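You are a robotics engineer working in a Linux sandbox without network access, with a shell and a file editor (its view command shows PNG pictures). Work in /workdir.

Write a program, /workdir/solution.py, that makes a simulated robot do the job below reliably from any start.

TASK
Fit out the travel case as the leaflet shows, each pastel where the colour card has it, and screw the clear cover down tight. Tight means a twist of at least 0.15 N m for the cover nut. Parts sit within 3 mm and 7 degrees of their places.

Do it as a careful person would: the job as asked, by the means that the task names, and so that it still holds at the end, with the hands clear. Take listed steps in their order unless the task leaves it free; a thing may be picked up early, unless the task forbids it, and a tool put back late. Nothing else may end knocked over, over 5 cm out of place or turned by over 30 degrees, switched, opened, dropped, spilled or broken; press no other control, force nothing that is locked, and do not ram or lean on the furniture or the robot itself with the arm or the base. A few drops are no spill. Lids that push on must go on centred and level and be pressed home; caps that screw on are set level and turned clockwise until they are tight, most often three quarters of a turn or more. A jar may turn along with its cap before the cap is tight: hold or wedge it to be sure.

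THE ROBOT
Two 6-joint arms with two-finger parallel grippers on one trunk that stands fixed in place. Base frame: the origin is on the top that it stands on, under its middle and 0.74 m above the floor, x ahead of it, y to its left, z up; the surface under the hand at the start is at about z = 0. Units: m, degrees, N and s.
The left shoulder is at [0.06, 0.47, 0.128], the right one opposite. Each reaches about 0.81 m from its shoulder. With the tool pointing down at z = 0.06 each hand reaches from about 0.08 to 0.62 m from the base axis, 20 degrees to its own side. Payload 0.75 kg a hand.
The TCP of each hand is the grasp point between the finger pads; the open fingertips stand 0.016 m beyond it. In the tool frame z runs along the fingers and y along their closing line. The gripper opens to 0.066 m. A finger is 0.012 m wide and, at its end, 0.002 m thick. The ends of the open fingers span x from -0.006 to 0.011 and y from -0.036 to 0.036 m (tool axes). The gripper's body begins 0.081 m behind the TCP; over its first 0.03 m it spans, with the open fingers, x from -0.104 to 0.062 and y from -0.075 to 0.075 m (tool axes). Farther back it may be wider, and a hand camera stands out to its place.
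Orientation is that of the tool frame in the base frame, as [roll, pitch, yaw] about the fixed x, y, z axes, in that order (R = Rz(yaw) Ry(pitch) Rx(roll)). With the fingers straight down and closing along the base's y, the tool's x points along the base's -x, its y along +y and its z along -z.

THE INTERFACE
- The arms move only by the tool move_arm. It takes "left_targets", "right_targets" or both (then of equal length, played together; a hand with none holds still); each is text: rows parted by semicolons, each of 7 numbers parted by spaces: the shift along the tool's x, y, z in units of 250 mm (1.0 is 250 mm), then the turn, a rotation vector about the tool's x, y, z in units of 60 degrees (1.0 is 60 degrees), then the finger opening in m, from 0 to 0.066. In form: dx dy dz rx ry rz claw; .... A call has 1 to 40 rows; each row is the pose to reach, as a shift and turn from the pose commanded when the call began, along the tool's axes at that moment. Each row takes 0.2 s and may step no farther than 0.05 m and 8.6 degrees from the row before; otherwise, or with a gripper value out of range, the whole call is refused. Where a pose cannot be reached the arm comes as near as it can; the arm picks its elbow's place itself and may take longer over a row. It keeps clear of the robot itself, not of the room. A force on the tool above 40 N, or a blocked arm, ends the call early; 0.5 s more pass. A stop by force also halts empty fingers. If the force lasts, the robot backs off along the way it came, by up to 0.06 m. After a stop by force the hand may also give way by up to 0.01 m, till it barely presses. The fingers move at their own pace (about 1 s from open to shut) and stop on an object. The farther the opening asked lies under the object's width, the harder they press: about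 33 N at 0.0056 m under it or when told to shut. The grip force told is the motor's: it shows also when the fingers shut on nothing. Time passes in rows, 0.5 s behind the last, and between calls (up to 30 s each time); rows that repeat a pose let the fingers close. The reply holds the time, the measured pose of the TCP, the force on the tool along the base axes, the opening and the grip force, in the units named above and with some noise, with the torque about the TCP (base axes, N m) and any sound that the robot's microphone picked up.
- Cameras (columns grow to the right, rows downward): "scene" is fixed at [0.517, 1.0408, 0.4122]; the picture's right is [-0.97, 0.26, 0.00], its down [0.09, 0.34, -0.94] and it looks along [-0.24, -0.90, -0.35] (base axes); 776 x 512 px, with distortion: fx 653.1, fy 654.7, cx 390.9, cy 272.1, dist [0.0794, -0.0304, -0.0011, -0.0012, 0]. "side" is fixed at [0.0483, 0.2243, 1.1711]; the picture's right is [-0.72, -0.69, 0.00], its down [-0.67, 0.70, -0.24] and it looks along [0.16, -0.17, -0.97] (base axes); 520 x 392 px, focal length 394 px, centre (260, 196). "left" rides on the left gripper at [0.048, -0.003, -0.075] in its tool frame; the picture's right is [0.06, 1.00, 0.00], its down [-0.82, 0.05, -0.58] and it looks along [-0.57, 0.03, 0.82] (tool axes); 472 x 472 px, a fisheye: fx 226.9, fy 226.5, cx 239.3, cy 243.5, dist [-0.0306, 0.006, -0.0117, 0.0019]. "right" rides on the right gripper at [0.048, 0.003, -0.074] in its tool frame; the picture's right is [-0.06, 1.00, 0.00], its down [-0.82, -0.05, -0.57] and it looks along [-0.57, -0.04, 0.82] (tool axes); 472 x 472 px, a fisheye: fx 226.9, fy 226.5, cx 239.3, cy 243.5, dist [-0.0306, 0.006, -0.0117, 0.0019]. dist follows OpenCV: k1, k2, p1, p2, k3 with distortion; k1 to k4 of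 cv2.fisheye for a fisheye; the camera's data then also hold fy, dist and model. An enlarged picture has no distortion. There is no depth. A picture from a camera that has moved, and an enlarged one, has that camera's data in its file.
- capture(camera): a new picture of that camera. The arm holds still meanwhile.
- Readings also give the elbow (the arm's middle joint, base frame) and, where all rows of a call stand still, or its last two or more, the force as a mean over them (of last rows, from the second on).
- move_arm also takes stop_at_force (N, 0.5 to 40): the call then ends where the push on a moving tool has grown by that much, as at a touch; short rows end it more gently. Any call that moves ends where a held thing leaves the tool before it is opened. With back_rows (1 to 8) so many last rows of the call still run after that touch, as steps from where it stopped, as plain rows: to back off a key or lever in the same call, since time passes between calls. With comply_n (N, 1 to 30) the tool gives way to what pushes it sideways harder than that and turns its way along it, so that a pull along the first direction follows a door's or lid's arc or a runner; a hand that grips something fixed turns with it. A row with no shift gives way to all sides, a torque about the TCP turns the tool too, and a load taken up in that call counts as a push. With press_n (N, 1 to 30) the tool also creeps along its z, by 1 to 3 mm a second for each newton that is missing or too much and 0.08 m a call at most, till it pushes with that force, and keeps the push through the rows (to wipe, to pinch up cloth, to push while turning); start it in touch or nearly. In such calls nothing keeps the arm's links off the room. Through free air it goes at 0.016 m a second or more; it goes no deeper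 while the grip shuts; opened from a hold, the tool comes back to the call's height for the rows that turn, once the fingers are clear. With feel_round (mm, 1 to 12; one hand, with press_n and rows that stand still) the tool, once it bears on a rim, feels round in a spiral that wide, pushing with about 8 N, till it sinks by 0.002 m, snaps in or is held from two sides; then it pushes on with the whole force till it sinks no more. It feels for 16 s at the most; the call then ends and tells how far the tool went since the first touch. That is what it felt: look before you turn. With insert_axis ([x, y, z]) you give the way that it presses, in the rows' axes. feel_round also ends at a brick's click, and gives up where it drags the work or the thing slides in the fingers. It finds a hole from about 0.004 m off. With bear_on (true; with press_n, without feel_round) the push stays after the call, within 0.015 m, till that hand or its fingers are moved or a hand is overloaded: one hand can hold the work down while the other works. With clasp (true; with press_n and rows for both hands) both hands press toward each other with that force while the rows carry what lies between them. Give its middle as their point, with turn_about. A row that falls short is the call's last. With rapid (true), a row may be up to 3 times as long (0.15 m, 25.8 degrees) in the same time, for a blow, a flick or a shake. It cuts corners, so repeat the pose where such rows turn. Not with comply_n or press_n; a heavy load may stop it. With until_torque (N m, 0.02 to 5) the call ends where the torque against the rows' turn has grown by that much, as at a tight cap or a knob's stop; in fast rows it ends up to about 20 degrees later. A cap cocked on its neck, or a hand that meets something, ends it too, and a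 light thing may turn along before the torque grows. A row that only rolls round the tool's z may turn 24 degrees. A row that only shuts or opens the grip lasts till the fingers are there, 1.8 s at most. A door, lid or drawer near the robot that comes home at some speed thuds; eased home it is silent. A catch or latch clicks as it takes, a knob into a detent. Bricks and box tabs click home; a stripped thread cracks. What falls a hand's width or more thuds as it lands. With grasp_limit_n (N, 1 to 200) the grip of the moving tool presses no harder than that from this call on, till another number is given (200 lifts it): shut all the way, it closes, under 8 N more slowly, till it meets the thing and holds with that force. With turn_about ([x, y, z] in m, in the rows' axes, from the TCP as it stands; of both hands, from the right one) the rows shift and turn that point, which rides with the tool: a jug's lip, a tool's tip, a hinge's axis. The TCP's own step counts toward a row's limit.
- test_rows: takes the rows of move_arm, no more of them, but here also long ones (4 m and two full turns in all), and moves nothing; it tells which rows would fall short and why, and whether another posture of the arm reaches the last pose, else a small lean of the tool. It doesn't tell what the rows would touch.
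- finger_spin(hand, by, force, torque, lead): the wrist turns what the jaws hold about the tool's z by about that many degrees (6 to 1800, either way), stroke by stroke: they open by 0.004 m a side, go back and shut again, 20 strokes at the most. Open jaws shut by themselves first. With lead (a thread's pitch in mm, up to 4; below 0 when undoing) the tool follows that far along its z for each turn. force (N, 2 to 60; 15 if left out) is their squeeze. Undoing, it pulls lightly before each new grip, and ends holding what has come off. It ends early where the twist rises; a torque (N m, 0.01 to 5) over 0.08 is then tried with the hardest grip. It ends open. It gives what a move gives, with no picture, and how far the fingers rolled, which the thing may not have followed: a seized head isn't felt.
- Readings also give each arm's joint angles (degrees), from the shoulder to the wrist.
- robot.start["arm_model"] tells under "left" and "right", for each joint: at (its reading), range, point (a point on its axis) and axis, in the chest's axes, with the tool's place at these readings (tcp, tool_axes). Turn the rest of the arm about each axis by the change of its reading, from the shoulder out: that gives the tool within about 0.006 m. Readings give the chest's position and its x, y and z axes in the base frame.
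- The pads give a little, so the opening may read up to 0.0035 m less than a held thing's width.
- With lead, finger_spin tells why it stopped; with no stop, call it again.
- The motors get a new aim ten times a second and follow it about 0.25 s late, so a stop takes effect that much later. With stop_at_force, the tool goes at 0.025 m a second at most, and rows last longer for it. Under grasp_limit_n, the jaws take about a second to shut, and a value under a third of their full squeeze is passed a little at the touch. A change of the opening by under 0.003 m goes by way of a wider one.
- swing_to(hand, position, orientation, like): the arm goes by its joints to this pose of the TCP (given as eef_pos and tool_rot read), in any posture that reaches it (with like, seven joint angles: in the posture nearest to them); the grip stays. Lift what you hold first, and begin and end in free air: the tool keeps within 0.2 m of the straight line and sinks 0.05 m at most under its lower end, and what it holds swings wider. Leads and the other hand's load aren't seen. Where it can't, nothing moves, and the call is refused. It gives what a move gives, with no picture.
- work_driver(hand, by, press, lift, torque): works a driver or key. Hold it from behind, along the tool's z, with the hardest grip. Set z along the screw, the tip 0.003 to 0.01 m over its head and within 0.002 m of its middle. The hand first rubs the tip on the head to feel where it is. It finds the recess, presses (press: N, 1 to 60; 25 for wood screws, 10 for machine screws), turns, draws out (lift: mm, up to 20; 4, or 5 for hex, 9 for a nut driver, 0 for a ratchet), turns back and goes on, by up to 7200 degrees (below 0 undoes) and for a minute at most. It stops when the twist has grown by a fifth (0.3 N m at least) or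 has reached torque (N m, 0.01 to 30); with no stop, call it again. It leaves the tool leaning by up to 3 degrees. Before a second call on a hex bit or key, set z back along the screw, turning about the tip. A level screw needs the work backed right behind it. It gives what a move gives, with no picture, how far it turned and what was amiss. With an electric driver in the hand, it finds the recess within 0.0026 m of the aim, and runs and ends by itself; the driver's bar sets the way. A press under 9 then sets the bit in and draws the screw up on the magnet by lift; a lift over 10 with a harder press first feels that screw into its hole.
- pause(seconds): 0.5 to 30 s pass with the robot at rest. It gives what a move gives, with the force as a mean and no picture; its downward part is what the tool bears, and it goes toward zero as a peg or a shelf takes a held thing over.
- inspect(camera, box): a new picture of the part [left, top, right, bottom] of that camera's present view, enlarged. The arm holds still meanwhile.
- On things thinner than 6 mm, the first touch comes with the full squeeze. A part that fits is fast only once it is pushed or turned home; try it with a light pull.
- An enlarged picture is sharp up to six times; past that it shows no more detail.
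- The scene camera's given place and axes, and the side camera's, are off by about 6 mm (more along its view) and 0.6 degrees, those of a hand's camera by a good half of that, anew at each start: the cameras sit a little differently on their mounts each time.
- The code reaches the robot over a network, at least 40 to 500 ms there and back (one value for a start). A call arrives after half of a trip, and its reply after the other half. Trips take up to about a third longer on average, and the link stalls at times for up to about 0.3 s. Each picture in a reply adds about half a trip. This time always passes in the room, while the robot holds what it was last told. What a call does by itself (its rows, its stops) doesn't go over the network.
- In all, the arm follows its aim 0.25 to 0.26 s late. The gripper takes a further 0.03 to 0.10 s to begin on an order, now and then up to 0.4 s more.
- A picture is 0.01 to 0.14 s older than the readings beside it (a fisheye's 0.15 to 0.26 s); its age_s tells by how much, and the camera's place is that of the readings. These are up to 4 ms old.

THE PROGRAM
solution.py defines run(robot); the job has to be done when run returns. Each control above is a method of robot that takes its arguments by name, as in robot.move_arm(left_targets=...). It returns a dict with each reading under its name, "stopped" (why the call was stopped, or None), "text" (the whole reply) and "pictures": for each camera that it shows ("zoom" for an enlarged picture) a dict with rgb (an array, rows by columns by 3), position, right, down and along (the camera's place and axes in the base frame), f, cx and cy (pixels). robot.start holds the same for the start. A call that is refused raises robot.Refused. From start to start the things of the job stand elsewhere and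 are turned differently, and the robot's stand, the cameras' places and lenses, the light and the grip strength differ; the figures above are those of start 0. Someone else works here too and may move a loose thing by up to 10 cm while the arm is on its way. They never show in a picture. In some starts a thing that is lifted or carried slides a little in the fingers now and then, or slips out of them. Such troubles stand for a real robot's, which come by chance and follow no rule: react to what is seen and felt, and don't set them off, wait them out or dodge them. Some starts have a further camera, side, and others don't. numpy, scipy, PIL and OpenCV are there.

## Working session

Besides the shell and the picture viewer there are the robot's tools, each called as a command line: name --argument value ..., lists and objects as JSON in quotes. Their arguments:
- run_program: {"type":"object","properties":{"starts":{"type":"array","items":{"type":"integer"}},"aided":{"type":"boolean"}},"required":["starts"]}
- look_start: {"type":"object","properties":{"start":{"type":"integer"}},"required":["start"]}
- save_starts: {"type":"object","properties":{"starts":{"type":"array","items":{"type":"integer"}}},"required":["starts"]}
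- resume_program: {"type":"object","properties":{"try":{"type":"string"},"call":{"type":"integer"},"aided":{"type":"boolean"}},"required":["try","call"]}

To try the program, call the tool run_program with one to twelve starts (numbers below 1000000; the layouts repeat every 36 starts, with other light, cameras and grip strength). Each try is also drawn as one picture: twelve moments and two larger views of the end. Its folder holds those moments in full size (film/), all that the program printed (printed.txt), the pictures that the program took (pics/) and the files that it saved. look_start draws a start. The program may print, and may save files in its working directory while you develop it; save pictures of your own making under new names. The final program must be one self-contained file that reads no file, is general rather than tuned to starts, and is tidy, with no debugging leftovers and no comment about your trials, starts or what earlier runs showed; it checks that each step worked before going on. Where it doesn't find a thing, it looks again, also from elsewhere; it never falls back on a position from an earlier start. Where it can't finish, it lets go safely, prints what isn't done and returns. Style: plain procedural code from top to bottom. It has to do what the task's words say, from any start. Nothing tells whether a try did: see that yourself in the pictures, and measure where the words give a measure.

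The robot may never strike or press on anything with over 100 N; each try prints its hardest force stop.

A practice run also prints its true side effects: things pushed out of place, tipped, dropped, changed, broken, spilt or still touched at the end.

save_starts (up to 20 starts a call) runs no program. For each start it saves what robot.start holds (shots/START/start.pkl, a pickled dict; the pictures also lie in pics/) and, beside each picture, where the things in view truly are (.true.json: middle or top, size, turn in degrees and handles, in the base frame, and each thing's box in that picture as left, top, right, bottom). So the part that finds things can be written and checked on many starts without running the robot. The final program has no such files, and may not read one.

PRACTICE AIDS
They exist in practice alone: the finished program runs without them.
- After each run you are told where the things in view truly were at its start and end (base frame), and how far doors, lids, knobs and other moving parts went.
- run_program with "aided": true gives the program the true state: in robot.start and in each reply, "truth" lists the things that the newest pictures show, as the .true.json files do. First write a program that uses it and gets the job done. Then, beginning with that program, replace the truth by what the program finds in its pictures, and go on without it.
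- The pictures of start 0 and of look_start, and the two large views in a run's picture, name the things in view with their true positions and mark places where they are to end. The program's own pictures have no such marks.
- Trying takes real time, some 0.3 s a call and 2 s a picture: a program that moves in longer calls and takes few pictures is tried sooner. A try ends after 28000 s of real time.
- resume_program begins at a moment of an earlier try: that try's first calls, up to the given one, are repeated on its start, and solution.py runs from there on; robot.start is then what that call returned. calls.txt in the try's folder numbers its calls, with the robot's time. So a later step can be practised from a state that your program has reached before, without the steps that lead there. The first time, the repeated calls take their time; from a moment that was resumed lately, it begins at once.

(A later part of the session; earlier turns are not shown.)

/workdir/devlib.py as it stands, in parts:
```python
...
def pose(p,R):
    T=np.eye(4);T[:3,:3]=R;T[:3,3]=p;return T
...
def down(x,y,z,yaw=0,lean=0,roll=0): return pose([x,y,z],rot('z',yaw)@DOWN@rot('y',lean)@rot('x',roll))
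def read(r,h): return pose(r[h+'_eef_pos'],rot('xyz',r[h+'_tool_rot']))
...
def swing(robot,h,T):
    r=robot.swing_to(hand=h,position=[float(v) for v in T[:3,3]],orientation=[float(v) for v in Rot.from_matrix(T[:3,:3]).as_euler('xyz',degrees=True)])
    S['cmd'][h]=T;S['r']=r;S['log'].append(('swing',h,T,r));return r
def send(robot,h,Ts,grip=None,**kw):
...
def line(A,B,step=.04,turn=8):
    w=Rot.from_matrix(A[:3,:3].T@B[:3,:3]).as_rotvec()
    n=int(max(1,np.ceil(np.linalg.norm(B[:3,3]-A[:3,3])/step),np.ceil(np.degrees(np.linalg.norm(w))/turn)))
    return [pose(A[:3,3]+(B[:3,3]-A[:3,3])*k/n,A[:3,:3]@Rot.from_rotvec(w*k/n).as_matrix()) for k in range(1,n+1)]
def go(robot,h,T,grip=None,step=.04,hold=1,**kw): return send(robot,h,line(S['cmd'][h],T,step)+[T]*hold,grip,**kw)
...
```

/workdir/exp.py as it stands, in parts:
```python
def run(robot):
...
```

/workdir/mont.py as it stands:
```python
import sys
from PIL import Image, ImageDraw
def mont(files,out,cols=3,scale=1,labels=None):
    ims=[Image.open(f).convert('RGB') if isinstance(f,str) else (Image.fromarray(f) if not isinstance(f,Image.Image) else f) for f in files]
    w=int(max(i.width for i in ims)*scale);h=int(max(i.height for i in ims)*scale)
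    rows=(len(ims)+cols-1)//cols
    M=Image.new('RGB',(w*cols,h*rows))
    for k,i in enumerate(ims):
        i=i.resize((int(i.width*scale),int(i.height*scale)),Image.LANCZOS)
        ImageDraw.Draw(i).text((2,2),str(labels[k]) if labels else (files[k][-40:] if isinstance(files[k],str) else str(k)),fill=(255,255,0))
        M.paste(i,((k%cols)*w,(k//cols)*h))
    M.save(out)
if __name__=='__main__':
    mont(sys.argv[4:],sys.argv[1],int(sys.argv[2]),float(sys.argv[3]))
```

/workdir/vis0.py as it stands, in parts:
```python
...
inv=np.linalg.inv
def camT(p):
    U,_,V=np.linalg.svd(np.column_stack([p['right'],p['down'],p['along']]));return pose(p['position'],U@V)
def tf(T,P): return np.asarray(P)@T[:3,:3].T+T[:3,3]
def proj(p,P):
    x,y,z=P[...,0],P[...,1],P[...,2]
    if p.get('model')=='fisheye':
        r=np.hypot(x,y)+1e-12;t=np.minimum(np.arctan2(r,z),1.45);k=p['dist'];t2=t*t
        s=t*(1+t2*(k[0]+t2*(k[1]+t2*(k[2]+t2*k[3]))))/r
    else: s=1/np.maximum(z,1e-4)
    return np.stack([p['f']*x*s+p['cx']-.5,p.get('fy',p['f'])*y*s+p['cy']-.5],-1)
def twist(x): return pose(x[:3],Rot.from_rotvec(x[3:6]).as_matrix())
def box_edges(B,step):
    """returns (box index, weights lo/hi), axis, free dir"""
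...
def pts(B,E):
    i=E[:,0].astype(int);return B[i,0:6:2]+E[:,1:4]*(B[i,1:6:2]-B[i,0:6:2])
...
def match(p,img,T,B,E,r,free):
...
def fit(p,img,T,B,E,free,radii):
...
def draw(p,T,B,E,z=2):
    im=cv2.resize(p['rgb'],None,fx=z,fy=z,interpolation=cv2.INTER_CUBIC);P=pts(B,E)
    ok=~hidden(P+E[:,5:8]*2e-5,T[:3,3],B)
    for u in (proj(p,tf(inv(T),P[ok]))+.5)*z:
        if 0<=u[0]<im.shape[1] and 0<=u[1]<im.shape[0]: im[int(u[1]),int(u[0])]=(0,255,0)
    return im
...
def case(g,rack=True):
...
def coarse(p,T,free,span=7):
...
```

View /workdir/v/a.png

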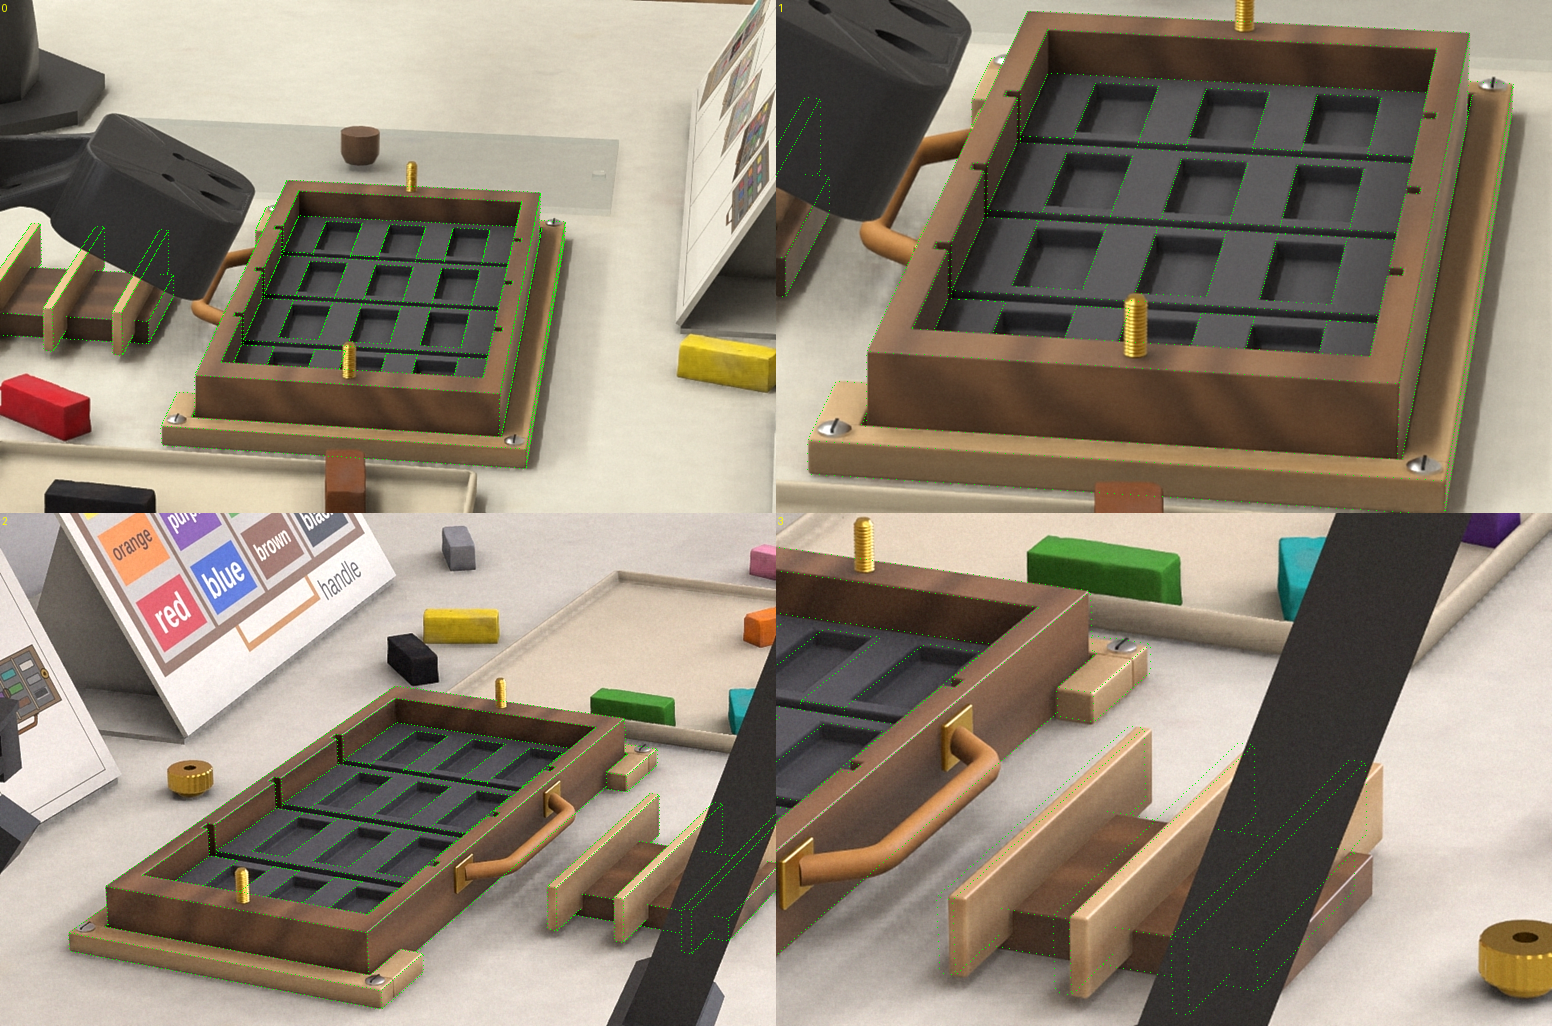

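```bash
cd /workdir; cat >> vis0.py <<'E'
G=dict(a=68.5,b=147.5,H=30,ia=59.5,ib=129.5,F=16,sy=66.2,sw=3.1,sa=63.6,px=34,pa=9.7,pb=23.8,py0=33.1,py1=99.3,PF=10,FL=7,ca=81.6,cb=160.9,CH=10,cg=1.3,cc=119,rx=-155,ry=0,ra=44,rb=35,RH=12,dt=2.5,dl=63,DH=26.6,dp=34)
def ba(V,g,keys,radii):
  for r in radii:
    B=case(g);E=box_edges(B,.004);E=E[pts(B,E)[:,2]>.001];dB=[case({**g,k:g[k]+.001}) for k in keys]
    S=np.eye(len(keys))*1.;s=np.zeros(len(keys));st=[]
    for v in V:
        rr=r*(1 if v['cam'] in('left','right') else 2)
        idx,m,n,gr=match(v['p'],v['img'],v['T'],B,E,rr,v['free'])
        f=lambda x,B:((proj(v['p'],tf(inv(v['T']@twist(x)),pts(B,E[idx])))-m)*n).sum(1)
        z=np.zeros(6);e=f(z,B);J=np.stack([(f(k*1e-6,B)-e)/1e-6 for k in np.eye(6)],1);Jg=np.stack([(f(z,d)-e)/.001 for d in dB],1)
        w=np.minimum(gr/12,1)/(1+(e/(rr*.25))**2);v['e']=np.median(abs(e))
        A=inv(J.T@(J*w[:,None])+np.eye(6));C=J.T@(Jg*w[:,None]);bb=J.T@(w*e)
        S+=Jg.T@(Jg*w[:,None])-C.T@A@C;s+=Jg.T@(w*e)-C.T@A@bb;st.append((A,C,bb))
    d=-np.linalg.solve(S,s)
    for k,x in zip(keys,d): g[k]+=x
    for v,(A,C,bb) in zip(V,st): v['T']=v['T']@twist(-A@(bb+C@d))
  print(np.mean([v['e'] for v in V]),{k:round(float(x),2) for k,x in g.items()})
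  return g
E
cat > ba3.py <<'E'
from vis0 import *
from mont import mont
V=pickle.load(open('V2.pkl','rb'))
for v in V: v['img']=cv2.GaussianBlur(v['p']['rgb'].astype(np.float32),(0,0),.6)
g=dict(G);F=[v for v in V if v['cam'] in('side','scene')]
for i,v in enumerate(F): v['T']=F[i//4*4]['T']
ba(F,g,[k for k in G if k not in('b','H','FL')],[3]*4+[2]*4+[1.2]*8)
print(np.round([v['e'] for v in F],2))
B=case(g);E=box_edges(B,.002)
mont([draw(v['p'],v['T'],B,E,1) for v in (F[1],F[6])],'v/a.png',2)
Hn=[v for v in V if v['cam'] in('left','right')];E=box_edges(B,.004);E=E[pts(B,E)[:,2]>.001]
rng=np.random.default_rng(0)
for v in Hn:
    best=None;T=v['T']
    for k in range(8):
        r=fit(v['p'],v['img'],T,B,E,v['free'],(8,6,4,4,3,3,2,2) if k else (3,2,2))
        if best is None or r[1]<best[1]:best=r
        if best[1]<.4:break
        T=coarse(v['p'],v['T0']@twist(rng.normal(size=6)*[.003,.003,.003,.02,.02,.05]),v['free'])[0]
    v['T'],v['e'],v['n']=best
print(np.round([v['e'] for v in Hn],2))
pickle.dump([{k:x for k,x in v.items() if k!='img'} for v in V],open('V3.pkl','wb'))
ba([v for v in Hn if v['e']<.4],dict(g),[k for k in G if k not in ('sy','H','FL')],[2]*5)
E
time python3 ba3.py
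cat > err.py <<'E'
from vis0 import *
np.set_printoptions(precision=1,suppress=True,linewidth=200)
V=pickle.load(open('V3.pkl','rb'))
for v in V:
    if v['cam'] in('left','right') and v['e']<.4 and v['run'][-1]=='1':
        h=v['cam'];K=v['K'].copy();K[0,3]=.385;Tr=read(v['r'],h);Cr=camT(v['p']);X=inv(Tr)@Cr
        Tt=K@v['T']@inv(X);D=inv(Tr)@Tt
        print(h[0],np.array(v['r'][h+'_joint angles'])[[0,1,3,4,5,6]],'base',(Tt[:3,3]-Tr[:3,3])*1e3,Rot.from_matrix(Tt[:3,:3]@Tr[:3,:3].T).as_rotvec(degrees=True),'tool',D[:3,3]*1e3,Rot.from_matrix(D[:3,:3]).as_rotvec(degrees=True),X[:3,3]*1e3)
E
python3 err.py | sed -n '1,14p;26,36p'
```

```text
0.27754895614922703 {'a': 68.83, 'b': 147.5, 'H': 30.0, 'ia': 59.85, 'ib': 129.7, 'F': 15.84, 'sy': 66.15, 'sw': 3.17, 'sa': 63.88, 'px': 34.17, 'pa': 9.81, 'pb': 23.72, 'py0': 33.04, 'py1': 99.05, 'PF': 10.0, 'FL': 7.0, 'ca': 83.12, 'cb': 160.89, 'CH': 9.56, 'cg': 1.23, 'cc': 119.07, 'rx': -155.69, 'ry': 0.09, 'ra': 44.12, 'rb': 35.02, 'RH': 11.77, 'dt': 2.36, 'dl': 62.94, 'DH': 26.14, 'dp': 34.14}
[0.21 0.24 0.21 0.18 0.21 0.23 0.27 0.49 0.26 0.27 0.26 0.2  0.28 0.37
 0.37 0.38]
[0.28 0.64 0.28 0.28 0.25 0.27 0.28 0.31 0.27 0.32 0.73 0.27 0.32 0.29
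 0.28 0.32 0.37 0.5  0.31 0.49 0.31 0.3  0.27 0.29 0.24 0.28 0.33 0.27
 0.62 0.22 0.28 0.35 0.31 0.28 0.68 0.27 0.26 0.29 0.28 0.26 0.52 0.35
 0.26 0.74 0.24 0.57 0.28 0.31 0.16 0.51 0.16 0.15 0.22 0.14 0.17 0.38
 0.17 0.53 0.36 0.21 0.19 0.15 0.26 0.2  0.19 0.22 0.78 0.24 0.71 0.18
 0.15 0.2  0.3  0.35 0.32 0.29 0.29 0.35 0.35 0.26 0.28 0.32 0.32 0.34
 0.35 0.38 0.27 0.3  0.26 0.31 0.3  0.32 0.31 0.27 0.28 0.33]
0.22800151180712366 {'a': 68.5, 'b': 147.59, 'H': 30.0, 'ia': 59.41, 'ib': 129.51, 'F': 16.12, 'sy': 66.15, 'sw': 2.85, 'sa': 63.27, 'px': 34.04, 'pa': 9.78, 'pb': 23.65, 'py0': 33.08, 'py1': 99.16, 'PF': 10.0, 'FL': 7.0, 'ca': 81.62, 'cb': 160.67, 'CH': 9.98, 'cg': 1.43, 'cc': 119.07, 'rx': -155.02, 'ry': -0.02, 'ra': 43.9, 'rb': 34.97, 'RH': 11.85, 'dt': 2.54, 'dl': 62.53, 'DH': 26.37, 'dp': 33.98}
l [ 50.2 -11.7 111.1   0.9  85.2  11.3] base [-3.8  3.4  0.8] [0.8 0.9 0.4] tool [ 5.2  0.3 -0.4] [ 0.   1.2 -0.4] [ 48.2  -2.  -75.2]
l [ 45.1 -14.4 121.4  -3.9  70.7 -25.9] base [-1.9  3.7  0.5] [0.5 0.6 0.7] tool [ 4.1 -0.7 -0.6] [ 0.4  0.7 -0.7] [ 48.4  -2.3 -74.9]
l [ 53.3  -3.5 108.7   3.7  72.4  25.4] base [-3.7  3.5  0.9] [0.9 1.1 0.4] tool [ 4.9  1.4 -1. ] [-0.3  1.3 -0.5] [ 47.8  -2.1 -75.1]
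l [ 36.4  19.2  78.4   0.6  79.6 -71.3] base [ 2.7  3.1 -0.1] [-0.2  1.   0.3] tool [3.8 1.6 0. ] [ 0.9 -0.5 -0.3] [ 48.7  -2.8 -75.1]
l [53.9 16.2 90.7 -1.  81.5 16.2] base [-2.5  4.2  0.9] [0.8 1.1 0.4] tool [ 4.7  1.8 -0.1] [ 0.1  1.3 -0.3] [ 47.7  -2.  -74.9]
l [65.9 30.6 70.9  4.9 82.5 92.2] base [-3.9  1.9  1.2] [0.7 1.7 0.2] tool [ 2.7  3.5 -0.8] [-1.4  1.3 -0.2] [ 47.2  -2.6 -75.2]
l [66.5 25.  80.4  0.  79.1 57.3] base [-3.2  3.9  0.7] [1.  1.4 0.4] tool [ 3.8  3.4 -0.3] [-0.7  1.5 -0.3] [ 47.7  -2.1 -74.8]
l [ 53.8  24.8  71.    5.8  81.9 127.1] base [-3.5 -0.5  1. ] [-0.1  1.6  0. ] tool [ 1.5  3.3 -0.7] [-1.5  0.5 -0.2] [ 47.3  -3.1 -75.1]
l [47.4 31.5 61.4  3.3 91.6 18.3] base [-2.5  4.6  0.9] [0.4 1.2 0. ] tool [ 4.4  2.8 -0.6] [ 0.3  1.2 -0. ] [ 48.   -2.1 -75.2]
l [ 35.8 -21.5 120.2  -2.6  81.6  -4.8] base [-4.6  3.1  2.2] [0.6 0.8 0.4] tool [ 5.6 -0.6 -2.2] [ 0.1  1.  -0.4] [ 48.2  -2.1 -74.9]
l [ 24.2   8.1 102.1   2.4  74.7 -68.9] base [0.4 3.3 1.7] [-0.1  0.2  0.5] tool [ 3.3  0.1 -1.8] [ 0.2 -0.2 -0.5] [ 48.7  -2.7 -74.6]
l [ 58.3  -4.7 111.   -5.5  77.6 -13.2] base [-1.   4.3  0.5] [0.7 0.7 0.6] tool [ 4.5  0.3 -0.1] [ 0.5  0.9 -0.4] [ 48.5  -2.1 -74.6]
l [ 66.5  27.3  70.5   2.4  84.9 128.9] base [-3.5  0.4  0.8] [0.4 1.8 0.2] tool [ 1.3  3.4 -0.6] [-1.8  0.5 -0.2] [ 46.9  -3.1 -75.1]
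l [ 36.6 -10.  124.4   3.3  65.4 -54. ] base [-0.   2.8  0.4] [0.1 0.5 0.6] tool [ 2.8 -0.  -0.5] [ 0.5  0.1 -0.6] [ 48.7  -2.8 -75.1]
r [ 53.6  21.7  73.6  -2.4  80.8 -12.6] base [-0.6  2.3 -2.3] [-0.8 -1.   1.4] tool [-1.7  1.6  2.3] [ 1.1  0.2 -1.5] [ 49.    2.3 -74.9]
r [ 52.2  20.6  87.6  -4.2  76.2 -53.3] base [ 0.7  1.9 -2.4] [-0.9 -0.5  1.5] tool [-1.9 -1.3  2.2] [ 0.4  1.  -1.5] [ 49.3   3.5 -74.7]
r [ 51.5  20.5  85.1  -2.9  71.7 -37.8] base [ 0.4  2.4 -2.4] [-0.8 -0.6  1.5] tool [-2.4 -0.2  2.4] [ 0.6  0.7 -1.6] [ 49.3   2.8 -74.6]
r [ 52.3  35.2  59.9  -3.9  91.6 -51.1] base [ 0.3  2.1 -2.4] [-0.9 -0.5  1.3] tool [-2.2 -0.9  2.1] [ 0.4  1.1 -1.2] [ 49.1   2.9 -74.5]
r [ 44.1  35.1  59.2   2.   84.1 -54.1] base [ 0.8  2.2 -2.5] [-0.9 -0.4  1.4] tool [-2.  -1.1  2.6] [ 0.3  0.9 -1.4] [ 48.9   3.1 -74.9]
r [66.1 25.8 64.7  1.2 98.7 42. ] base [-0.4  2.1 -4. ] [-0.2 -1.   1.3] tool [-1.   2.4  3.7] [ 0.8 -0.9 -1.1] [ 48.2   2.1 -74.9]
r [ 46.6  43.2  52.3  -3.6  93.1 -43.6] base [ 0.7  1.4 -2.6] [-0.8 -0.4  1.3] tool [-1.8 -0.9  2.3] [ 0.5  0.8 -1.2] [ 49.2   2.8 -74.5]
r [63.7 25.3 69.4 -4.1 82.  -6.3] base [ 0.1  3.  -3.6] [-0.5 -0.9  1.5] tool [-2.7  1.2  3.6] [ 1.   0.1 -1.6] [ 48.9   2.2 -74.4]
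r [65.2 22.9 74.   2.8 87.  -2.6] base [ 0.1  2.5 -3.5] [-0.4 -0.6  1.5] tool [-2.6  0.7  3.4] [ 0.8  0.2 -1.4] [ 49.3   2.2 -74.7]
r [56.6 14.8 88.9 -2.5 85.6 10.4] base [ 0.5  7.  -1.4] [-0.6 -0.6  1.4] tool [-5.6  4.5  0.3] [ 1.1 -0.1 -1.3] [ 48.8   2.  -74.3]
r [ 53.8  27.4  73.6   7.   77.8 -27. ] base [-0.1  2.5 -3.4] [-0.6 -0.9  1.5] tool [-2.2  0.2  3.6] [ 0.9  0.6 -1.5] [ 49.3   2.6 -74.6]
real	0m55.383s
user	1m6.124s
sys	0m0.648s
```

```bash
cd /workdir
cat > kin.py <<'E'
from vis0 import *
J6=[0,1,3,4,5,6]
def model(st,h):
    m=st['arm_model'][h];c=np.array([0,0,.128])
    U,_,V=np.linalg.svd(np.array(m['tool_axes']).T)
    return dict(q=np.radians(m['at'])[J6],p=np.array(m['point'])[J6]+c,a=np.array(m['axis'])[J6],T=pose(m['tcp']+c,U@V))
def fk(m,q,jac=False):
    T=np.eye(4);P=[];A=[]
    for p,a,d in zip(m['p'],m['a'],q-m['q']):
        P.append(tf(T,p));A.append(T[:3,:3]@a)
        R=cv2.Rodrigues(a*d)[0];T=T@pose(p-R@p,R)
    T=T@m['T']
    if jac: return T,np.vstack([np.cross(A,T[:3,3]-P).T,np.array(A).T]),np.array(P),np.array(A)
    return T
def diff(A,B): return np.r_[A[:3,3]-B[:3,3],Rot.from_matrix(A[:3,:3]@B[:3,:3].T).as_rotvec()]
def ik(m,T,q):
    for i in range(8):
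        F,J,_,_=fk(m,q,True);q=q+np.linalg.solve(J,diff(T,F))
    return q
U=np.array([1e3]*3+[57.3]*3)
E
cat > err.py <<'E'
from kin import *
from scipy.optimize import least_squares
np.set_printoptions(precision=2,suppress=True,linewidth=200)
V=pickle.load(open('V3.pkl','rb'))
for run in('006_start1','006_start2'):
  st=pickle.load(open(f'runs/{run}/log.pkl','rb'))[0][1]
  for h in('left','right'):
    m=model(st,h);vs=[v for v in V if v['cam']==h and v['run']==run]
    Tr=[read(v['r'],h) for v in vs];Cr=[camT(v['p']) for v in vs];Q=[np.radians(v['r'][h+'_joint angles'])[J6] for v in vs]
    d=np.array([diff(T,fk(m,q)) for T,q in zip(Tr,Q)])*U;print(run,h,'eef-fk',d.mean(0),d.std(0))
    X=inv(Tr[0])@Cr[0]
    def f(x): return np.concatenate([diff(pose(T[:3,3]+x[6:9],twist(x[6:])[:3,:3]@T[:3,:3])@X@twist(x),C)*U for T,C in zip(Tr,Cr)])
    r=least_squares(f,np.zeros(12));X=X@twist(r.x);print(' cam-eef bias',r.x[6:]*U,'X',X[:3,3]*1e3,Rot.from_matrix(X[:3,:3]).as_euler('xyz',degrees=True),r.fun.reshape(-1,6).std(0))
    k=[i for i,v in enumerate(vs) if v['e']<.355]
    Q=[ik(m,Cr[i]@inv(X),Q[i]) for i in k];Ct=[pose(vs[i]['K'][:3,3]+[.005,0,0],np.eye(3))@vs[i]['T'] for i in k]
    def grav(q):
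        T,J,P,A=fk(m,q,True);cs=[(P[1]+P[2])/2,P[3],P[5]];ms=[.8,.8,.9]
        return np.array([sum(np.cross(c-P[j],[0,0,-9.8*mm])@A[j] for c,mm,l in zip(cs,ms,(1,2,4)) if j<=l) for j in range(6)])
    Gq=[grav(q) for q in Q];Sg=[np.sign(ik(m,vs[i]['cmd'][h],q)-q) for i,q in zip(k,Q)]
    for use in (0,1):
      def f(x): return np.concatenate([diff(fk(m,q+x[:6]+use*(x[12:18]*g))@X@twist(x[6:12])@inv(X),C@inv(X))*U*[1,1,1,3,3,3] for q,C,g in zip(Q,Ct,Gq)]+[x[:6]*10,x[6:9]*100,x[9:12]*60,x[12:]*20])
      r=least_squares(f,np.zeros(18),loss='soft_l1',f_scale=.5);e=r.fun[:-18].reshape(-1,6)/[1,1,1,3,3,3]
      print(' off',np.degrees(r.x[:6]),'he',r.x[6:12]*U,'comp',np.degrees(r.x[12:]),'mad',np.median(abs(e),0)*1.48)
    if run[-1]=='2' and h=='left':
      for q,ee,s in zip(Q,e,Sg): print('   ',ee,np.degrees(np.linalg.solve(fk(m,q,True)[1],ee/U)),s)
E
python3 err.py
```

```text
006_start1 left eef-fk [ 0.07  0.   -0.02 -0.01 -0.    0.  ] [0.2  0.22 0.31 0.06 0.05 0.06]
 cam-eef bias [ 0.37  0.64  0.31 -0.08  0.07  0.35] X [ 47.98  -2.72 -74.67] [-35.12   0.01  86.98] [0.12 0.13 0.18 0.04 0.04 0.03]
 off [-0.38  0.13 -0.43  0.86  1.09 -0.24] he [ 1.08 -2.31 -0.92  0.26  0.51  0.28] comp [0. 0. 0. 0. 0. 0.] mad [0.29 0.15 0.37 0.07 0.12 0.1 ]
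 off [-0.38  0.1  -0.28  0.87  1.18 -0.25] he [ 1.06 -2.55 -0.59  0.27  0.52  0.29] comp [ 0.    0.   -0.05  0.16  0.52  0.  ] mad [0.25 0.15 0.38 0.09 0.13 0.1 ]
006_start1 right eef-fk [-0.1   0.01 -0.1   0.    0.01 -0.01] [0.25 0.17 0.33 0.04 0.05 0.04]
 cam-eef bias [ 0.2  -1.3  -0.04 -0.1  -0.02  0.02] X [ 48.02   3.04 -74.62] [-35.05   0.05  93.5 ] [0.16 0.16 0.17 0.04 0.04 0.03]
 off [ 0.61  0.62 -0.48 -1.19 -0.06 -0.62] he [-0.15 -0.31  0.01  0.    0.21  0.12] comp [0. 0. 0. 0. 0. 0.] mad [0.38 0.43 0.9  0.06 0.11 0.06]
 off [ 0.62  1.13  0.23 -1.22 -0.08 -0.59] he [-0.18 -0.22 -0.43 -0.04  0.23  0.13] comp [-0.   -0.06 -0.18 -0.27 -0.19  0.  ] mad [0.48 0.37 0.57 0.04 0.09 0.07]
006_start2 left eef-fk [-0.06  0.    0.05 -0.01 -0.    0.  ] [0.2  0.24 0.32 0.06 0.06 0.04]
 cam-eef bias [-0.73 -0.36  0.24  0.09 -0.05  0.13] X [ 47.9   -2.74 -74.7 ] [-35.12  -0.05  86.76] [0.16 0.12 0.13 0.03 0.04 0.03]
 off [-0.14 -0.33  0.3   0.97 -0.65  2.94] he [ 1.93  0.37 -1.32 -0.3   0.02 -0.07] comp [0. 0. 0. 0. 0. 0.] mad [0.51 0.76 0.72 0.06 0.06 0.07]
 off [-0.14 -0.8   0.89  0.96 -0.31  2.95] he [ 2.   -0.59  0.3  -0.28  0.01 -0.08] comp [ 0.    0.05 -0.2   0.9   0.78  0.  ] mad [0.49 0.75 0.32 0.1  0.08 0.07]
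    [ 0.97  0.63  0.22 -0.11  0.08 -0.09] [-0.23 -0.05  0.02  0.09 -0.02 -0.34] [ 1. -1.  1.  1. -1. -1.]
    [ 0.34  0.87 -0.16 -0.1   0.06 -0.1 ] [-0.18 -0.13  0.18  0.11 -0.13 -0.31] [ 1. -1. -1. -1.  1.  1.]
    [ 0.1  -0.33 -0.15  0.07  0.   -0.01] [ 0.02  0.11 -0.13 -0.04  0.09  0.03] [ 1. -1. -1.  1. -1.  1.]
    [-0.15  0.01 -0.22 -0.07  0.06  0.01] [-0.03 -0.02  0.07  0.09 -0.06 -0.03] [-1. -1. -1.  1. -1. -1.]
    [ 0.64  0.91  0.24 -0.12  0.02 -0.05] [-0.19 -0.16  0.15  0.05 -0.11 -0.24] [-1. -1.  1. -1. -1. -1.]
    [ 0.33  0.19 -0.21 -0.01 -0.17  0.03] [ 0.01 -0.05  0.09 -0.12 -0.17  0.08] [-1. -1. -1.  1. -1. -1.]
    [-0.42 -0.43 -0.45 -0.05  0.04  0.03] [ 0.05  0.02  0.06  0.05 -0.1   0.08] [ 1. -1. -1. -1. -1. -1.]
    [-0.4  -0.83 -0.13  0.02  0.03 -0.04] [ 0.12  0.06 -0.07  0.    0.04  0.08] [-1. -1. -1.  1.  1. -1.]
    [ 0.56  0.74  0.89  0.06  0.07 -0.01] [-0.13 -0.07 -0.08  0.03  0.21 -0.16] [-1. -1. -1.  1. -1. -1.]
    [ 0.09  0.98  0.44  0.15 -0.02 -0.05] [-0.04 -0.1   0.03 -0.13  0.19 -0.02] [-1. -1. -1.  1. -1. -1.]
    [-0.26 -1.05 -0.09  0.07 -0.14  0.05] [ 0.15  0.18 -0.28 -0.14  0.09  0.21] [ 1. -1. -1. -1. -1. -1.]
    [-0.35 -0.31 -0.28 -0.05  0.05  0.07] [ 0.03  0.01  0.04  0.07 -0.06  0.09] [-1. -1. -1.  1.  1. -1.]
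    [-0.43  0.05  0.33 -0.06  0.01  0.05] [ 0.02 -0.1   0.08  0.05 -0.01  0.05] [-1. -1. -1. -1.  1. -1.]
    [ 0.01 -0.37 -0.62 -0.03 -0.05 -0.01] [ 0.05  0.03  0.08 -0.   -0.17  0.02] [-1. -1.  1.  1. -1. -1.]
    [ 0.19 -0.    0.59  0.01  0.07 -0.01] [-0.03  0.04 -0.19  0.04  0.2  -0.07] [-1. -1.  1. -1. -1. -1.]
    [ 0.33 -0.52  0.03  0.11  0.12 -0.07] [-0.04  0.31 -0.54  0.07  0.37 -0.14] [ 1. -1.  1. -1. -1.  1.]
    [-0.21 -0.5   0.13  0.11 -0.08  0.07] [ 0.13  0.   -0.04 -0.12  0.01  0.24] [-1. -1. -1.  1. -1. -1.]
    [ 0.3  -0.54  0.09  0.25 -0.02  0.13] [ 0.05  0.25 -0.42 -0.15  0.39  0.23] [ 1. -1. -1. -1. -1.  1.]
006_start2 right eef-fk [ 0.08 -0.07 -0.04 -0.01  0.01 -0.  ] [0.25 0.2  0.26 0.04 0.05 0.04]
 cam-eef bias [ 0.69  1.15 -0.53  0.03 -0.05 -0.16] X [ 47.99   2.75 -75.15] [-35.09   0.03  93.33] [0.17 0.16 0.16 0.03 0.03 0.03]
 off [-0.47 -0.22  0.13  0.9   0.62 -3.21] he [ 0.13 -0.21 -1.13  0.06 -0.09 -0.14] comp [0. 0. 0. 0. 0. 0.] mad [0.45 0.44 0.88 0.06 0.08 0.09]
 off [-0.46 -0.53  1.53  0.9   0.72 -3.2 ] he [ 0.06 -0.5  -0.65  0.06 -0.09 -0.14] comp [ 0.    0.04 -0.36 -0.01  0.19  0.  ] mad [0.37 0.51 0.54 0.08 0.07 0.08]
```

```bash
cd /workdir
cat > exp.py <<'E'
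import cv2
inv=np.linalg.inv
def tf(T,P): return np.asarray(P)@T[:3,:3].T+T[:3,3]
E
sed 1d kin.py >> exp.py; cp exp.py exphead.py
cat >> exp.py <<'E'
def run(robot):
    out={}
    h='left';m=model(robot.start,h)
    r=swing(robot,h,down(.385,.1,.12,-90))
    q0=ik(m,S['cmd'][h],np.radians(r[h+'_joint angles'])[J6])
    def do(name,dqs):
        r=send(robot,h,[fk(m,q0+np.radians(d)) for d in dqs])
        q=ik(m,read(r,h),q0);J=fk(m,q,True)[1]
        out.setdefault(name,[]).append((np.ones(6)*dqs[-1],np.degrees(q-q0),J.T@np.r_[r[h+'_force'],r[h+'_torque']],diff(read(r,h),fk(m,q0))*U,np.array(r[h+'_joint angles'])[J6]-np.degrees(q0)))
    for i in range(15): do('hold',[0])
    for a in np.r_[np.arange(0,1.2,.05),np.arange(1.2,-1.2,-.05),np.arange(-1.2,1.2,.05)]: do('sweep',[a])
    rng=np.random.default_rng(0)
    for rep in (1,2):
      for i in range(8):
        do('x',[rng.uniform(-2,2,6)])
        do('dither%d'%rep,[a*(-1)**k for k,a in enumerate(np.linspace(.8,0,17)) for _ in range(rep)])
    pickle.dump(out,open('out.pkl','wb'))
E
cat devlib.py exp.py > solution.py
```

```text
(no output)
```

run_program --starts '[1]'

```text
start 1: the program ran to its end; ended at 210 s after 168 calls; force stops 0; side effects: none; picture: runs/007_start1/film.png
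truly, at the start (base frame, m): case divider middle [0.196, 0.1, 0.015], turned 0.0 degrees; case divider middle [0.23, 0.1, 0.015], turned 0.0 degrees; case divider middle [0.264, 0.1, 0.015], turned 0.0 degrees; yellow half stick middle [0.554, 0.063, 0.008], turned -18.0 degrees; orange half stick middle [0.284, -0.237, 0.012], turned -151.0 degrees; red half stick middle [0.246, -0.044, 0.008], turned 144.0 degrees; pink half stick middle [0.606, -0.327, 0.008], turned -151.0 degrees; purple half stick middle [0.102, -0.026, 0.008], turned -166.0 degrees; blue half stick middle [0.175, -0.269, 0.008], turned -122.0 degrees; teal half stick middle [0.325, -0.44, 0.008], turned -154.0 degrees; green half stick middle [0.184, -0.002, 0.008], turned 83.0 degrees; brown half stick middle [0.394, -0.123, 0.012], turned 98.0 degrees; white half stick middle [0.501, -0.237, 0.008], turned 37.0 degrees; grey half stick middle [0.402, -0.419, 0.008], turned -173.0 degrees; black half stick middle [0.296, -0.162, 0.012], turned 175.0 degrees; clear case cover middle [0.342, 0.371, 0.011], turned 0.0 degrees
truly, at the end (base frame, m): case divider middle [0.196, 0.1, 0.015], turned 0.0 degrees; case divider middle [0.23, 0.1, 0.015], turned 0.0 degrees; case divider middle [0.264, 0.1, 0.015], turned 0.0 degrees; yellow half stick middle [0.554, 0.063, 0.008], turned -18.0 degrees; orange half stick middle [0.284, -0.237, 0.012], turned -151.0 degrees; red half stick middle [0.246, -0.044, 0.008], turned 144.0 degrees; pink half stick middle [0.606, -0.327, 0.008], turned -151.0 degrees; purple half stick middle [0.102, -0.026, 0.008], turned -166.0 degrees; blue half stick middle [0.175, -0.269, 0.008], turned -122.0 degrees; teal half stick middle [0.325, -0.44, 0.008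], turned -154.0 degrees; green half stick middle [0.184, -0.002, 0.008], turned 83.0 degrees; brown half stick middle [0.394, -0.123, 0.012], turned 98.0 degrees; white half stick middle [0.501, -0.237, 0.008], turned 37.0 degrees; grey half stick middle [0.402, -0.419, 0.008], turned -173.0 degrees; black half stick middle [0.296, -0.162, 0.012], turned 175.0 degrees; clear case cover middle [0.342, 0.371, 0.011], turned 0.0 degrees
```

```bash
cd /workdir; python3 -c "import matplotlib" ; cat > plot.py <<'E'
import numpy as np
from PIL import Image,ImageDraw
def panel(series,title='',w=400,h=300):
    im=Image.new('RGB',(w,h),'white');d=ImageDraw.Draw(im)
    X=np.concatenate([s[0] for s in series]);Y=np.concatenate([s[1] for s in series])
    x0,x1,y0,y1=X.min(),X.max()+1e-9,Y.min(),Y.max()+1e-9
    f=lambda x,y:(40+(x-x0)/(x1-x0)*(w-50),h-20-(y-y0)/(y1-y0)*(h-40))
    for t in np.linspace(0,1,5):
        y=y0+t*(y1-y0);x=x0+t*(x1-x0);d.line([f(x0,y),f(x1,y)],fill='#ddd');d.text((1,f(x0,y)[1]-5),'%.2f'%y,fill='black');d.text((f(x,y0)[0]-15,h-15),'%.2f'%x,fill='black')
    for s,c in zip(series,['blue','red','green','orange','purple','black']*9):
        P=[f(*p) for p in zip(s[0],s[1])]
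        if len(s)<3:d.line(P,fill=c)
        for p in P:d.ellipse([p[0]-1,p[1]-1,p[0]+1,p[1]+1],fill=c)
    d.text((60,3),title,fill='black');return im
E
python3 - <<'E'
import pickle,glob,numpy as np
from plot import *;from mont import mont
np.set_printoptions(precision=2,suppress=True,linewidth=200)
o={k:np.array(v) for k,v in pickle.load(open(sorted(glob.glob('runs/*/out.pkl'))[-1],'rb')).items()}
s=o['sweep'];mont([panel([(s[:,0,j],s[:,0,j]-s[:,1,j]),(s[:,0,j],s[:,0,j]-s[:,4,j],0)],'u-q %d'%j) for j in range(6)]+[panel([(s[:,0,j]-s[:,1,j],s[:,2,j],0)],'tau vs u-q %d'%j) for j in range(6)],'v/a.png',4)
print(o['hold'][:,3]);print(o['dither1'][:,3]);print(o['dither2'][:,3]);print(o['dither2'][:,1])
E
```

```text
[[ -2.4   -0.6  -17.2    1.6    1.3    0.12]
 [ -2.4   -0.5  -17.2    1.6    1.3    0.12]
 [ -2.4   -0.4  -17.1    1.6    1.3    0.12]
 [ -2.5   -0.1  -17.3    1.6    1.3    0.12]
 [ -2.5    0.   -17.2    1.6    1.3    0.12]
 [ -2.5    0.1  -17.1    1.6    1.3    0.12]
 [ -2.5    0.1  -17.1    1.6    1.3    0.12]
 [ -2.5    0.2  -17.     1.6    1.2    0.12]
 [ -2.5    0.3  -17.     1.6    1.2    0.12]
 [ -2.5    0.4  -16.9    1.6    1.2    0.12]
 [ -2.5    0.4  -16.8    1.6    1.2    0.12]
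 [ -2.6    0.4  -16.6    1.6    1.2    0.12]
 [ -2.6    0.5  -16.6    1.6    1.2    0.12]
 [ -2.6    0.5  -16.5    1.6    1.2    0.22]
 [ -2.6    0.6  -16.4    1.6    1.2    0.22]]
[[ -1.7    2.3  -15.3    1.4    1.2   -0.09]
 [ -1.5    1.3  -15.9    1.5    1.2    0.02]
 [ -2.2    2.8  -11.9    1.2    1.1    0.11]
 [ -1.5    2.   -11.2    1.1    1.    -0.09]
 [ -2.     2.   -11.5    1.2    1.    -0.09]
 [ -0.7    1.8  -11.4    1.     0.8   -0.09]
 [ -1.3    1.7  -15.6    1.4    1.2   -0.09]
 [ -0.8    0.3  -11.     0.8    0.8    0.21]]
[[ -1.1    2.6  -13.3    1.3    1.2    0.21]
 [ -0.7    1.7  -14.1    1.1    1.1   -0.09]
 [ -1.1    3.2  -13.8    1.5    1.3    0.12]
 [ -2.2    1.6  -14.     1.5    1.4   -0.08]
 [ -1.8    2.1  -13.     1.2    1.1   -0.09]
 [ -2.     1.3  -14.3    1.3    1.1   -0.09]
 [ -1.2    1.4  -12.7    1.1    1.1   -0.09]
 [ -1.6    0.4  -10.2    0.9    0.9    0.11]]
[[-0.12  1.22  0.55  0.05 -0.01  0.08]
 [-0.11  1.29  0.59  0.1  -0.32 -0.21]
 [-0.14  1.31  0.51 -0.01  0.17 -0.03]
 [ 0.05  1.47  0.28  0.06  0.3  -0.05]
 [-0.02  1.09  0.72  0.03 -0.18 -0.11]
 [ 0.09  1.29  0.63 -0.03 -0.22  0.01]
 [-0.04  1.22  0.44  0.1  -0.11 -0.15]
 [ 0.07  1.02  0.29  0.09 -0.03  0.17]]Traceback (most recent call last):
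  File "<string>", line 1, in <module>
    import matplotlib
ModuleNotFoundError: No module named 'matplotlib'
```

View /workdir/v/a.png

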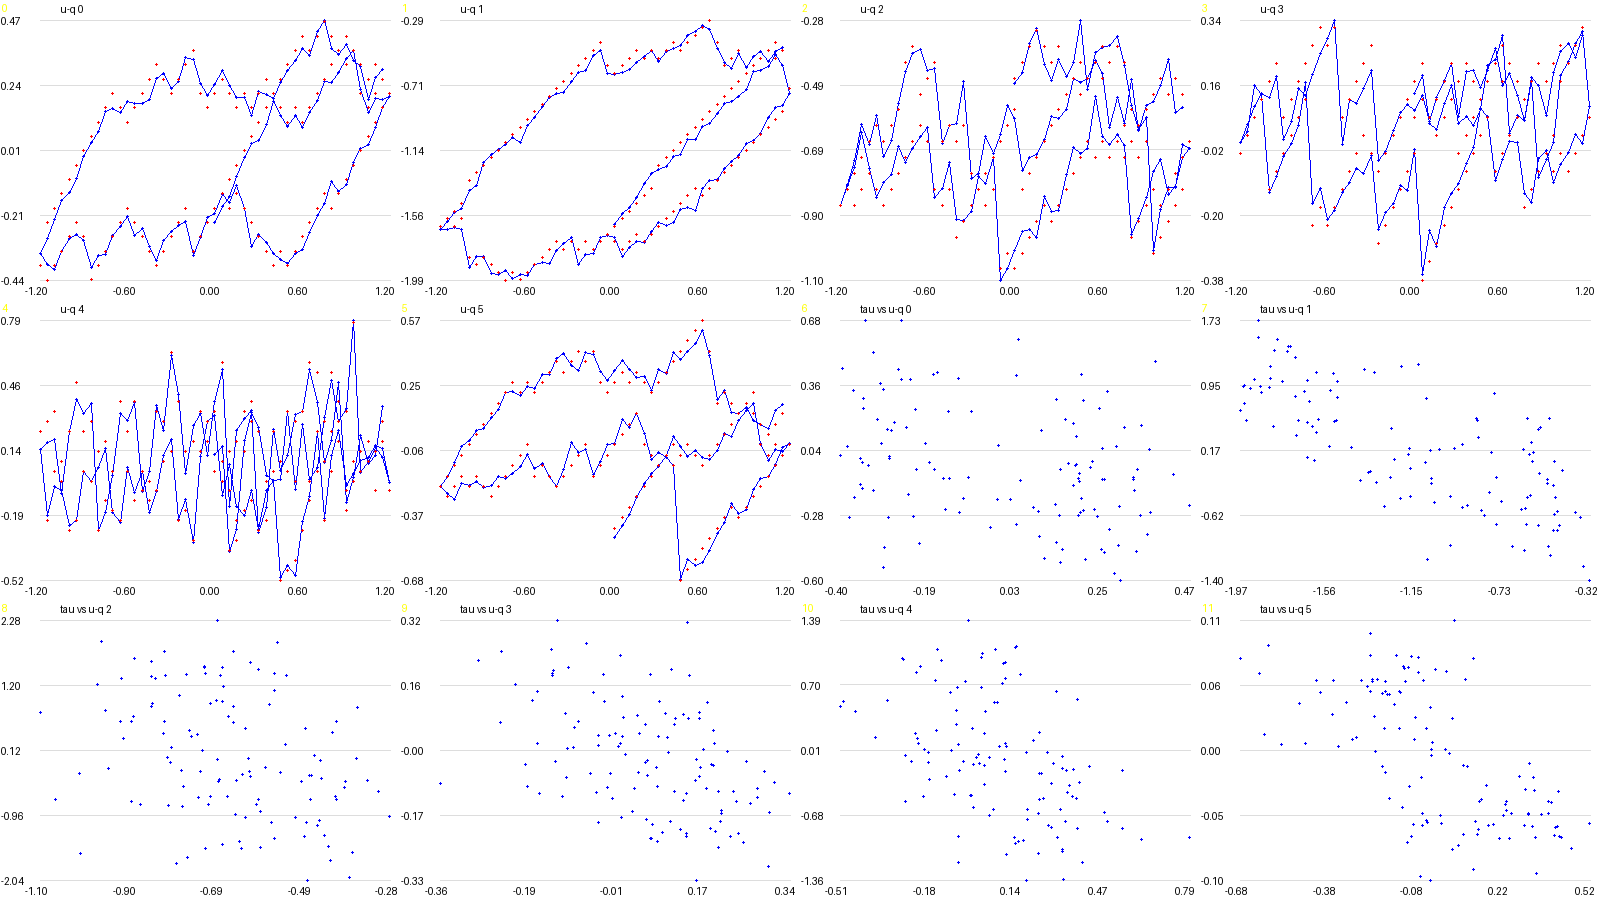

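```bash
cd /workdir; cp exphead.py exp.py; cat >> exp.py <<'E'
np.set_printoptions(precision=1,suppress=True,linewidth=200)
def run(robot):
    out={};f=open('o.txt','w')
    h='left';m=model(robot.start,h)
    T0=down(.385,.1,.12,-90);r=swing(robot,h,T0)
    def do(name,ds,**kw):
        r=send(robot,h,[pose(T0[:3,3]+np.array(d)/1e3,T0[:3,:3]) for d in ds],**kw)
        e=np.r_[diff(read(r,h),T0)*U,r[h+'_force']]
        out.setdefault(name,[]).append(e)
        if name[0]=='!':print(name,ds[-1],kw,r['t'],e,r[h+'_torque'],r['stopped'],[k for k in r if not k.startswith(('left','right','chest')) and k not in('stopped','text','t','pictures')],file=f)
        return r
    for i in range(20): do('um',[[0,0,.001*(i%2)]])
    for i in range(20): do('0.1',[[0,0,.1*(i%2)]])
    for i in range(20): do('1',[[0,0,1],[0,0,0]])
    for i in range(15): do('10',[[0,0,20],[0,0,20],[0,0,15],[0,0,10],[0,0,5],[0,0,2],[0,0,0]])
    for i in range(15): do('10hold',[[0,0,20],[0,0,20],[0,0,15],[0,0,10],[0,0,5],[0,0,2]]+[[0,0,0]]*5)
    for i in range(20): do('desc',[[0,0,-i]])
    for k,v in out.items(): print(k,np.mean(v,0),np.std(v,0).round(2).tolist(),file=f)
    print(np.array(out['desc']).T,file=f);print(np.array(out['10']).T,file=f)
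    T0=down(.23,.235,.06,-90);go(robot,h,T0,grip=0,hold=5)
    do('!',[[0,0,0]]*3)
    do('!',[[0,0,-20]]*3)
    for z in range(22,62,3): do('!',[[0,0,-z]])
    do('!',[[0,0,-20]]*3)
    r=do('!',[[0,0,-20-2*k] for k in range(1,21)],stop_at_force=5)
    do('!',[[0,0,-60]]*3)
    do('!',[[0,0,-30]]*3)
    do('!',[[0,0,-45]]*3)
    r=do('!',[[0,0,-45]]*15,press_n=3);print(r['text'],file=f)
    do('!',[[0,0,-45]]*3)
    do('!',[[0,0,-15]]*3)
    do('!',[[0,0,-35]]*3)
    r=do('!',[[0,0,-35]]*15,press_n=8,feel_round=3);print(r['text'][-400:],file=f)
    do('!',[[0,0,-35]]*3)
    do('!',[[0,0,-5]]*3)
    f.close()
E
cat devlib.py exp.py > solution.py
```

```text
(no output)
```

run_program --starts '[1]' --aided true

```text
start 1: the program ran to its end; ended at 191 s after 140 calls; force stops 1, the hardest at 49 N; side effects: none; picture: runs/008_start1/film.png
truly, at the start (base frame, m): case divider middle [0.196, 0.1, 0.015], turned 0.0 degrees; case divider middle [0.23, 0.1, 0.015], turned 0.0 degrees; case divider middle [0.264, 0.1, 0.015], turned 0.0 degrees; yellow half stick middle [0.554, 0.063, 0.008], turned -18.0 degrees; orange half stick middle [0.284, -0.237, 0.012], turned -151.0 degrees; red half stick middle [0.246, -0.044, 0.008], turned 144.0 degrees; pink half stick middle [0.606, -0.327, 0.008], turned -151.0 degrees; purple half stick middle [0.102, -0.026, 0.008], turned -166.0 degrees; blue half stick middle [0.175, -0.269, 0.008], turned -122.0 degrees; teal half stick middle [0.325, -0.44, 0.008], turned -154.0 degrees; green half stick middle [0.184, -0.002, 0.008], turned 83.0 degrees; brown half stick middle [0.394, -0.123, 0.012], turned 98.0 degrees; white half stick middle [0.501, -0.237, 0.008], turned 37.0 degrees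; grey half stick middle [0.402, -0.419, 0.008], turned -173.0 degrees; black half stick middle [0.296, -0.162, 0.012], turned 175.0 degrees; clear case cover middle [0.342, 0.371, 0.011], turned 0.0 degrees
truly, at the end (base frame, m): case divider middle [0.196, 0.1, 0.015], turned 0.0 degrees; case divider middle [0.23, 0.1, 0.015], turned 0.0 degrees; case divider middle [0.264, 0.1, 0.015], turned 0.0 degrees; yellow half stick middle [0.554, 0.063, 0.008], turned -18.0 degrees; orange half stick middle [0.284, -0.237, 0.012], turned -151.0 degrees; red half stick middle [0.246, -0.044, 0.008], turned 144.0 degrees; pink half stick middle [0.606, -0.327, 0.008], turned -151.0 degrees; purple half stick middle [0.102, -0.026, 0.008], turned -166.0 degrees; blue half stick middle [0.175, -0.269, 0.008], turned -122.0 degrees; teal half stick middle [0.325, -0.44, 0.008], turned -154.0 degrees; green half stick middle [0.184, -0.002, 0.008], turned 83.0 degrees; brown half stick middle [0.394, -0.123, 0.012], turned 98.0 degrees; white half stick middle [0.501, -0.237, 0.008], turned 37.0 degrees; grey half stick middle [0.402, -0.419, 0.008], turned -173.0 degrees; black half stick middle [0.296, -0.162, 0.012], turned 175.0 degrees; clear case cover middle [0.342, 0.371, 0.011], turned 0.0 degrees
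STOP stopped in row 1 (left hand): the force on the tool passed its limit at 49 N (the readings are from after the stop); the commanded pose is now the measured one
STOP stopped in row 20 (left hand): the force on the tool changed by as much as was asked; the commanded pose now lies on the row's line, as far along as the tool got
```

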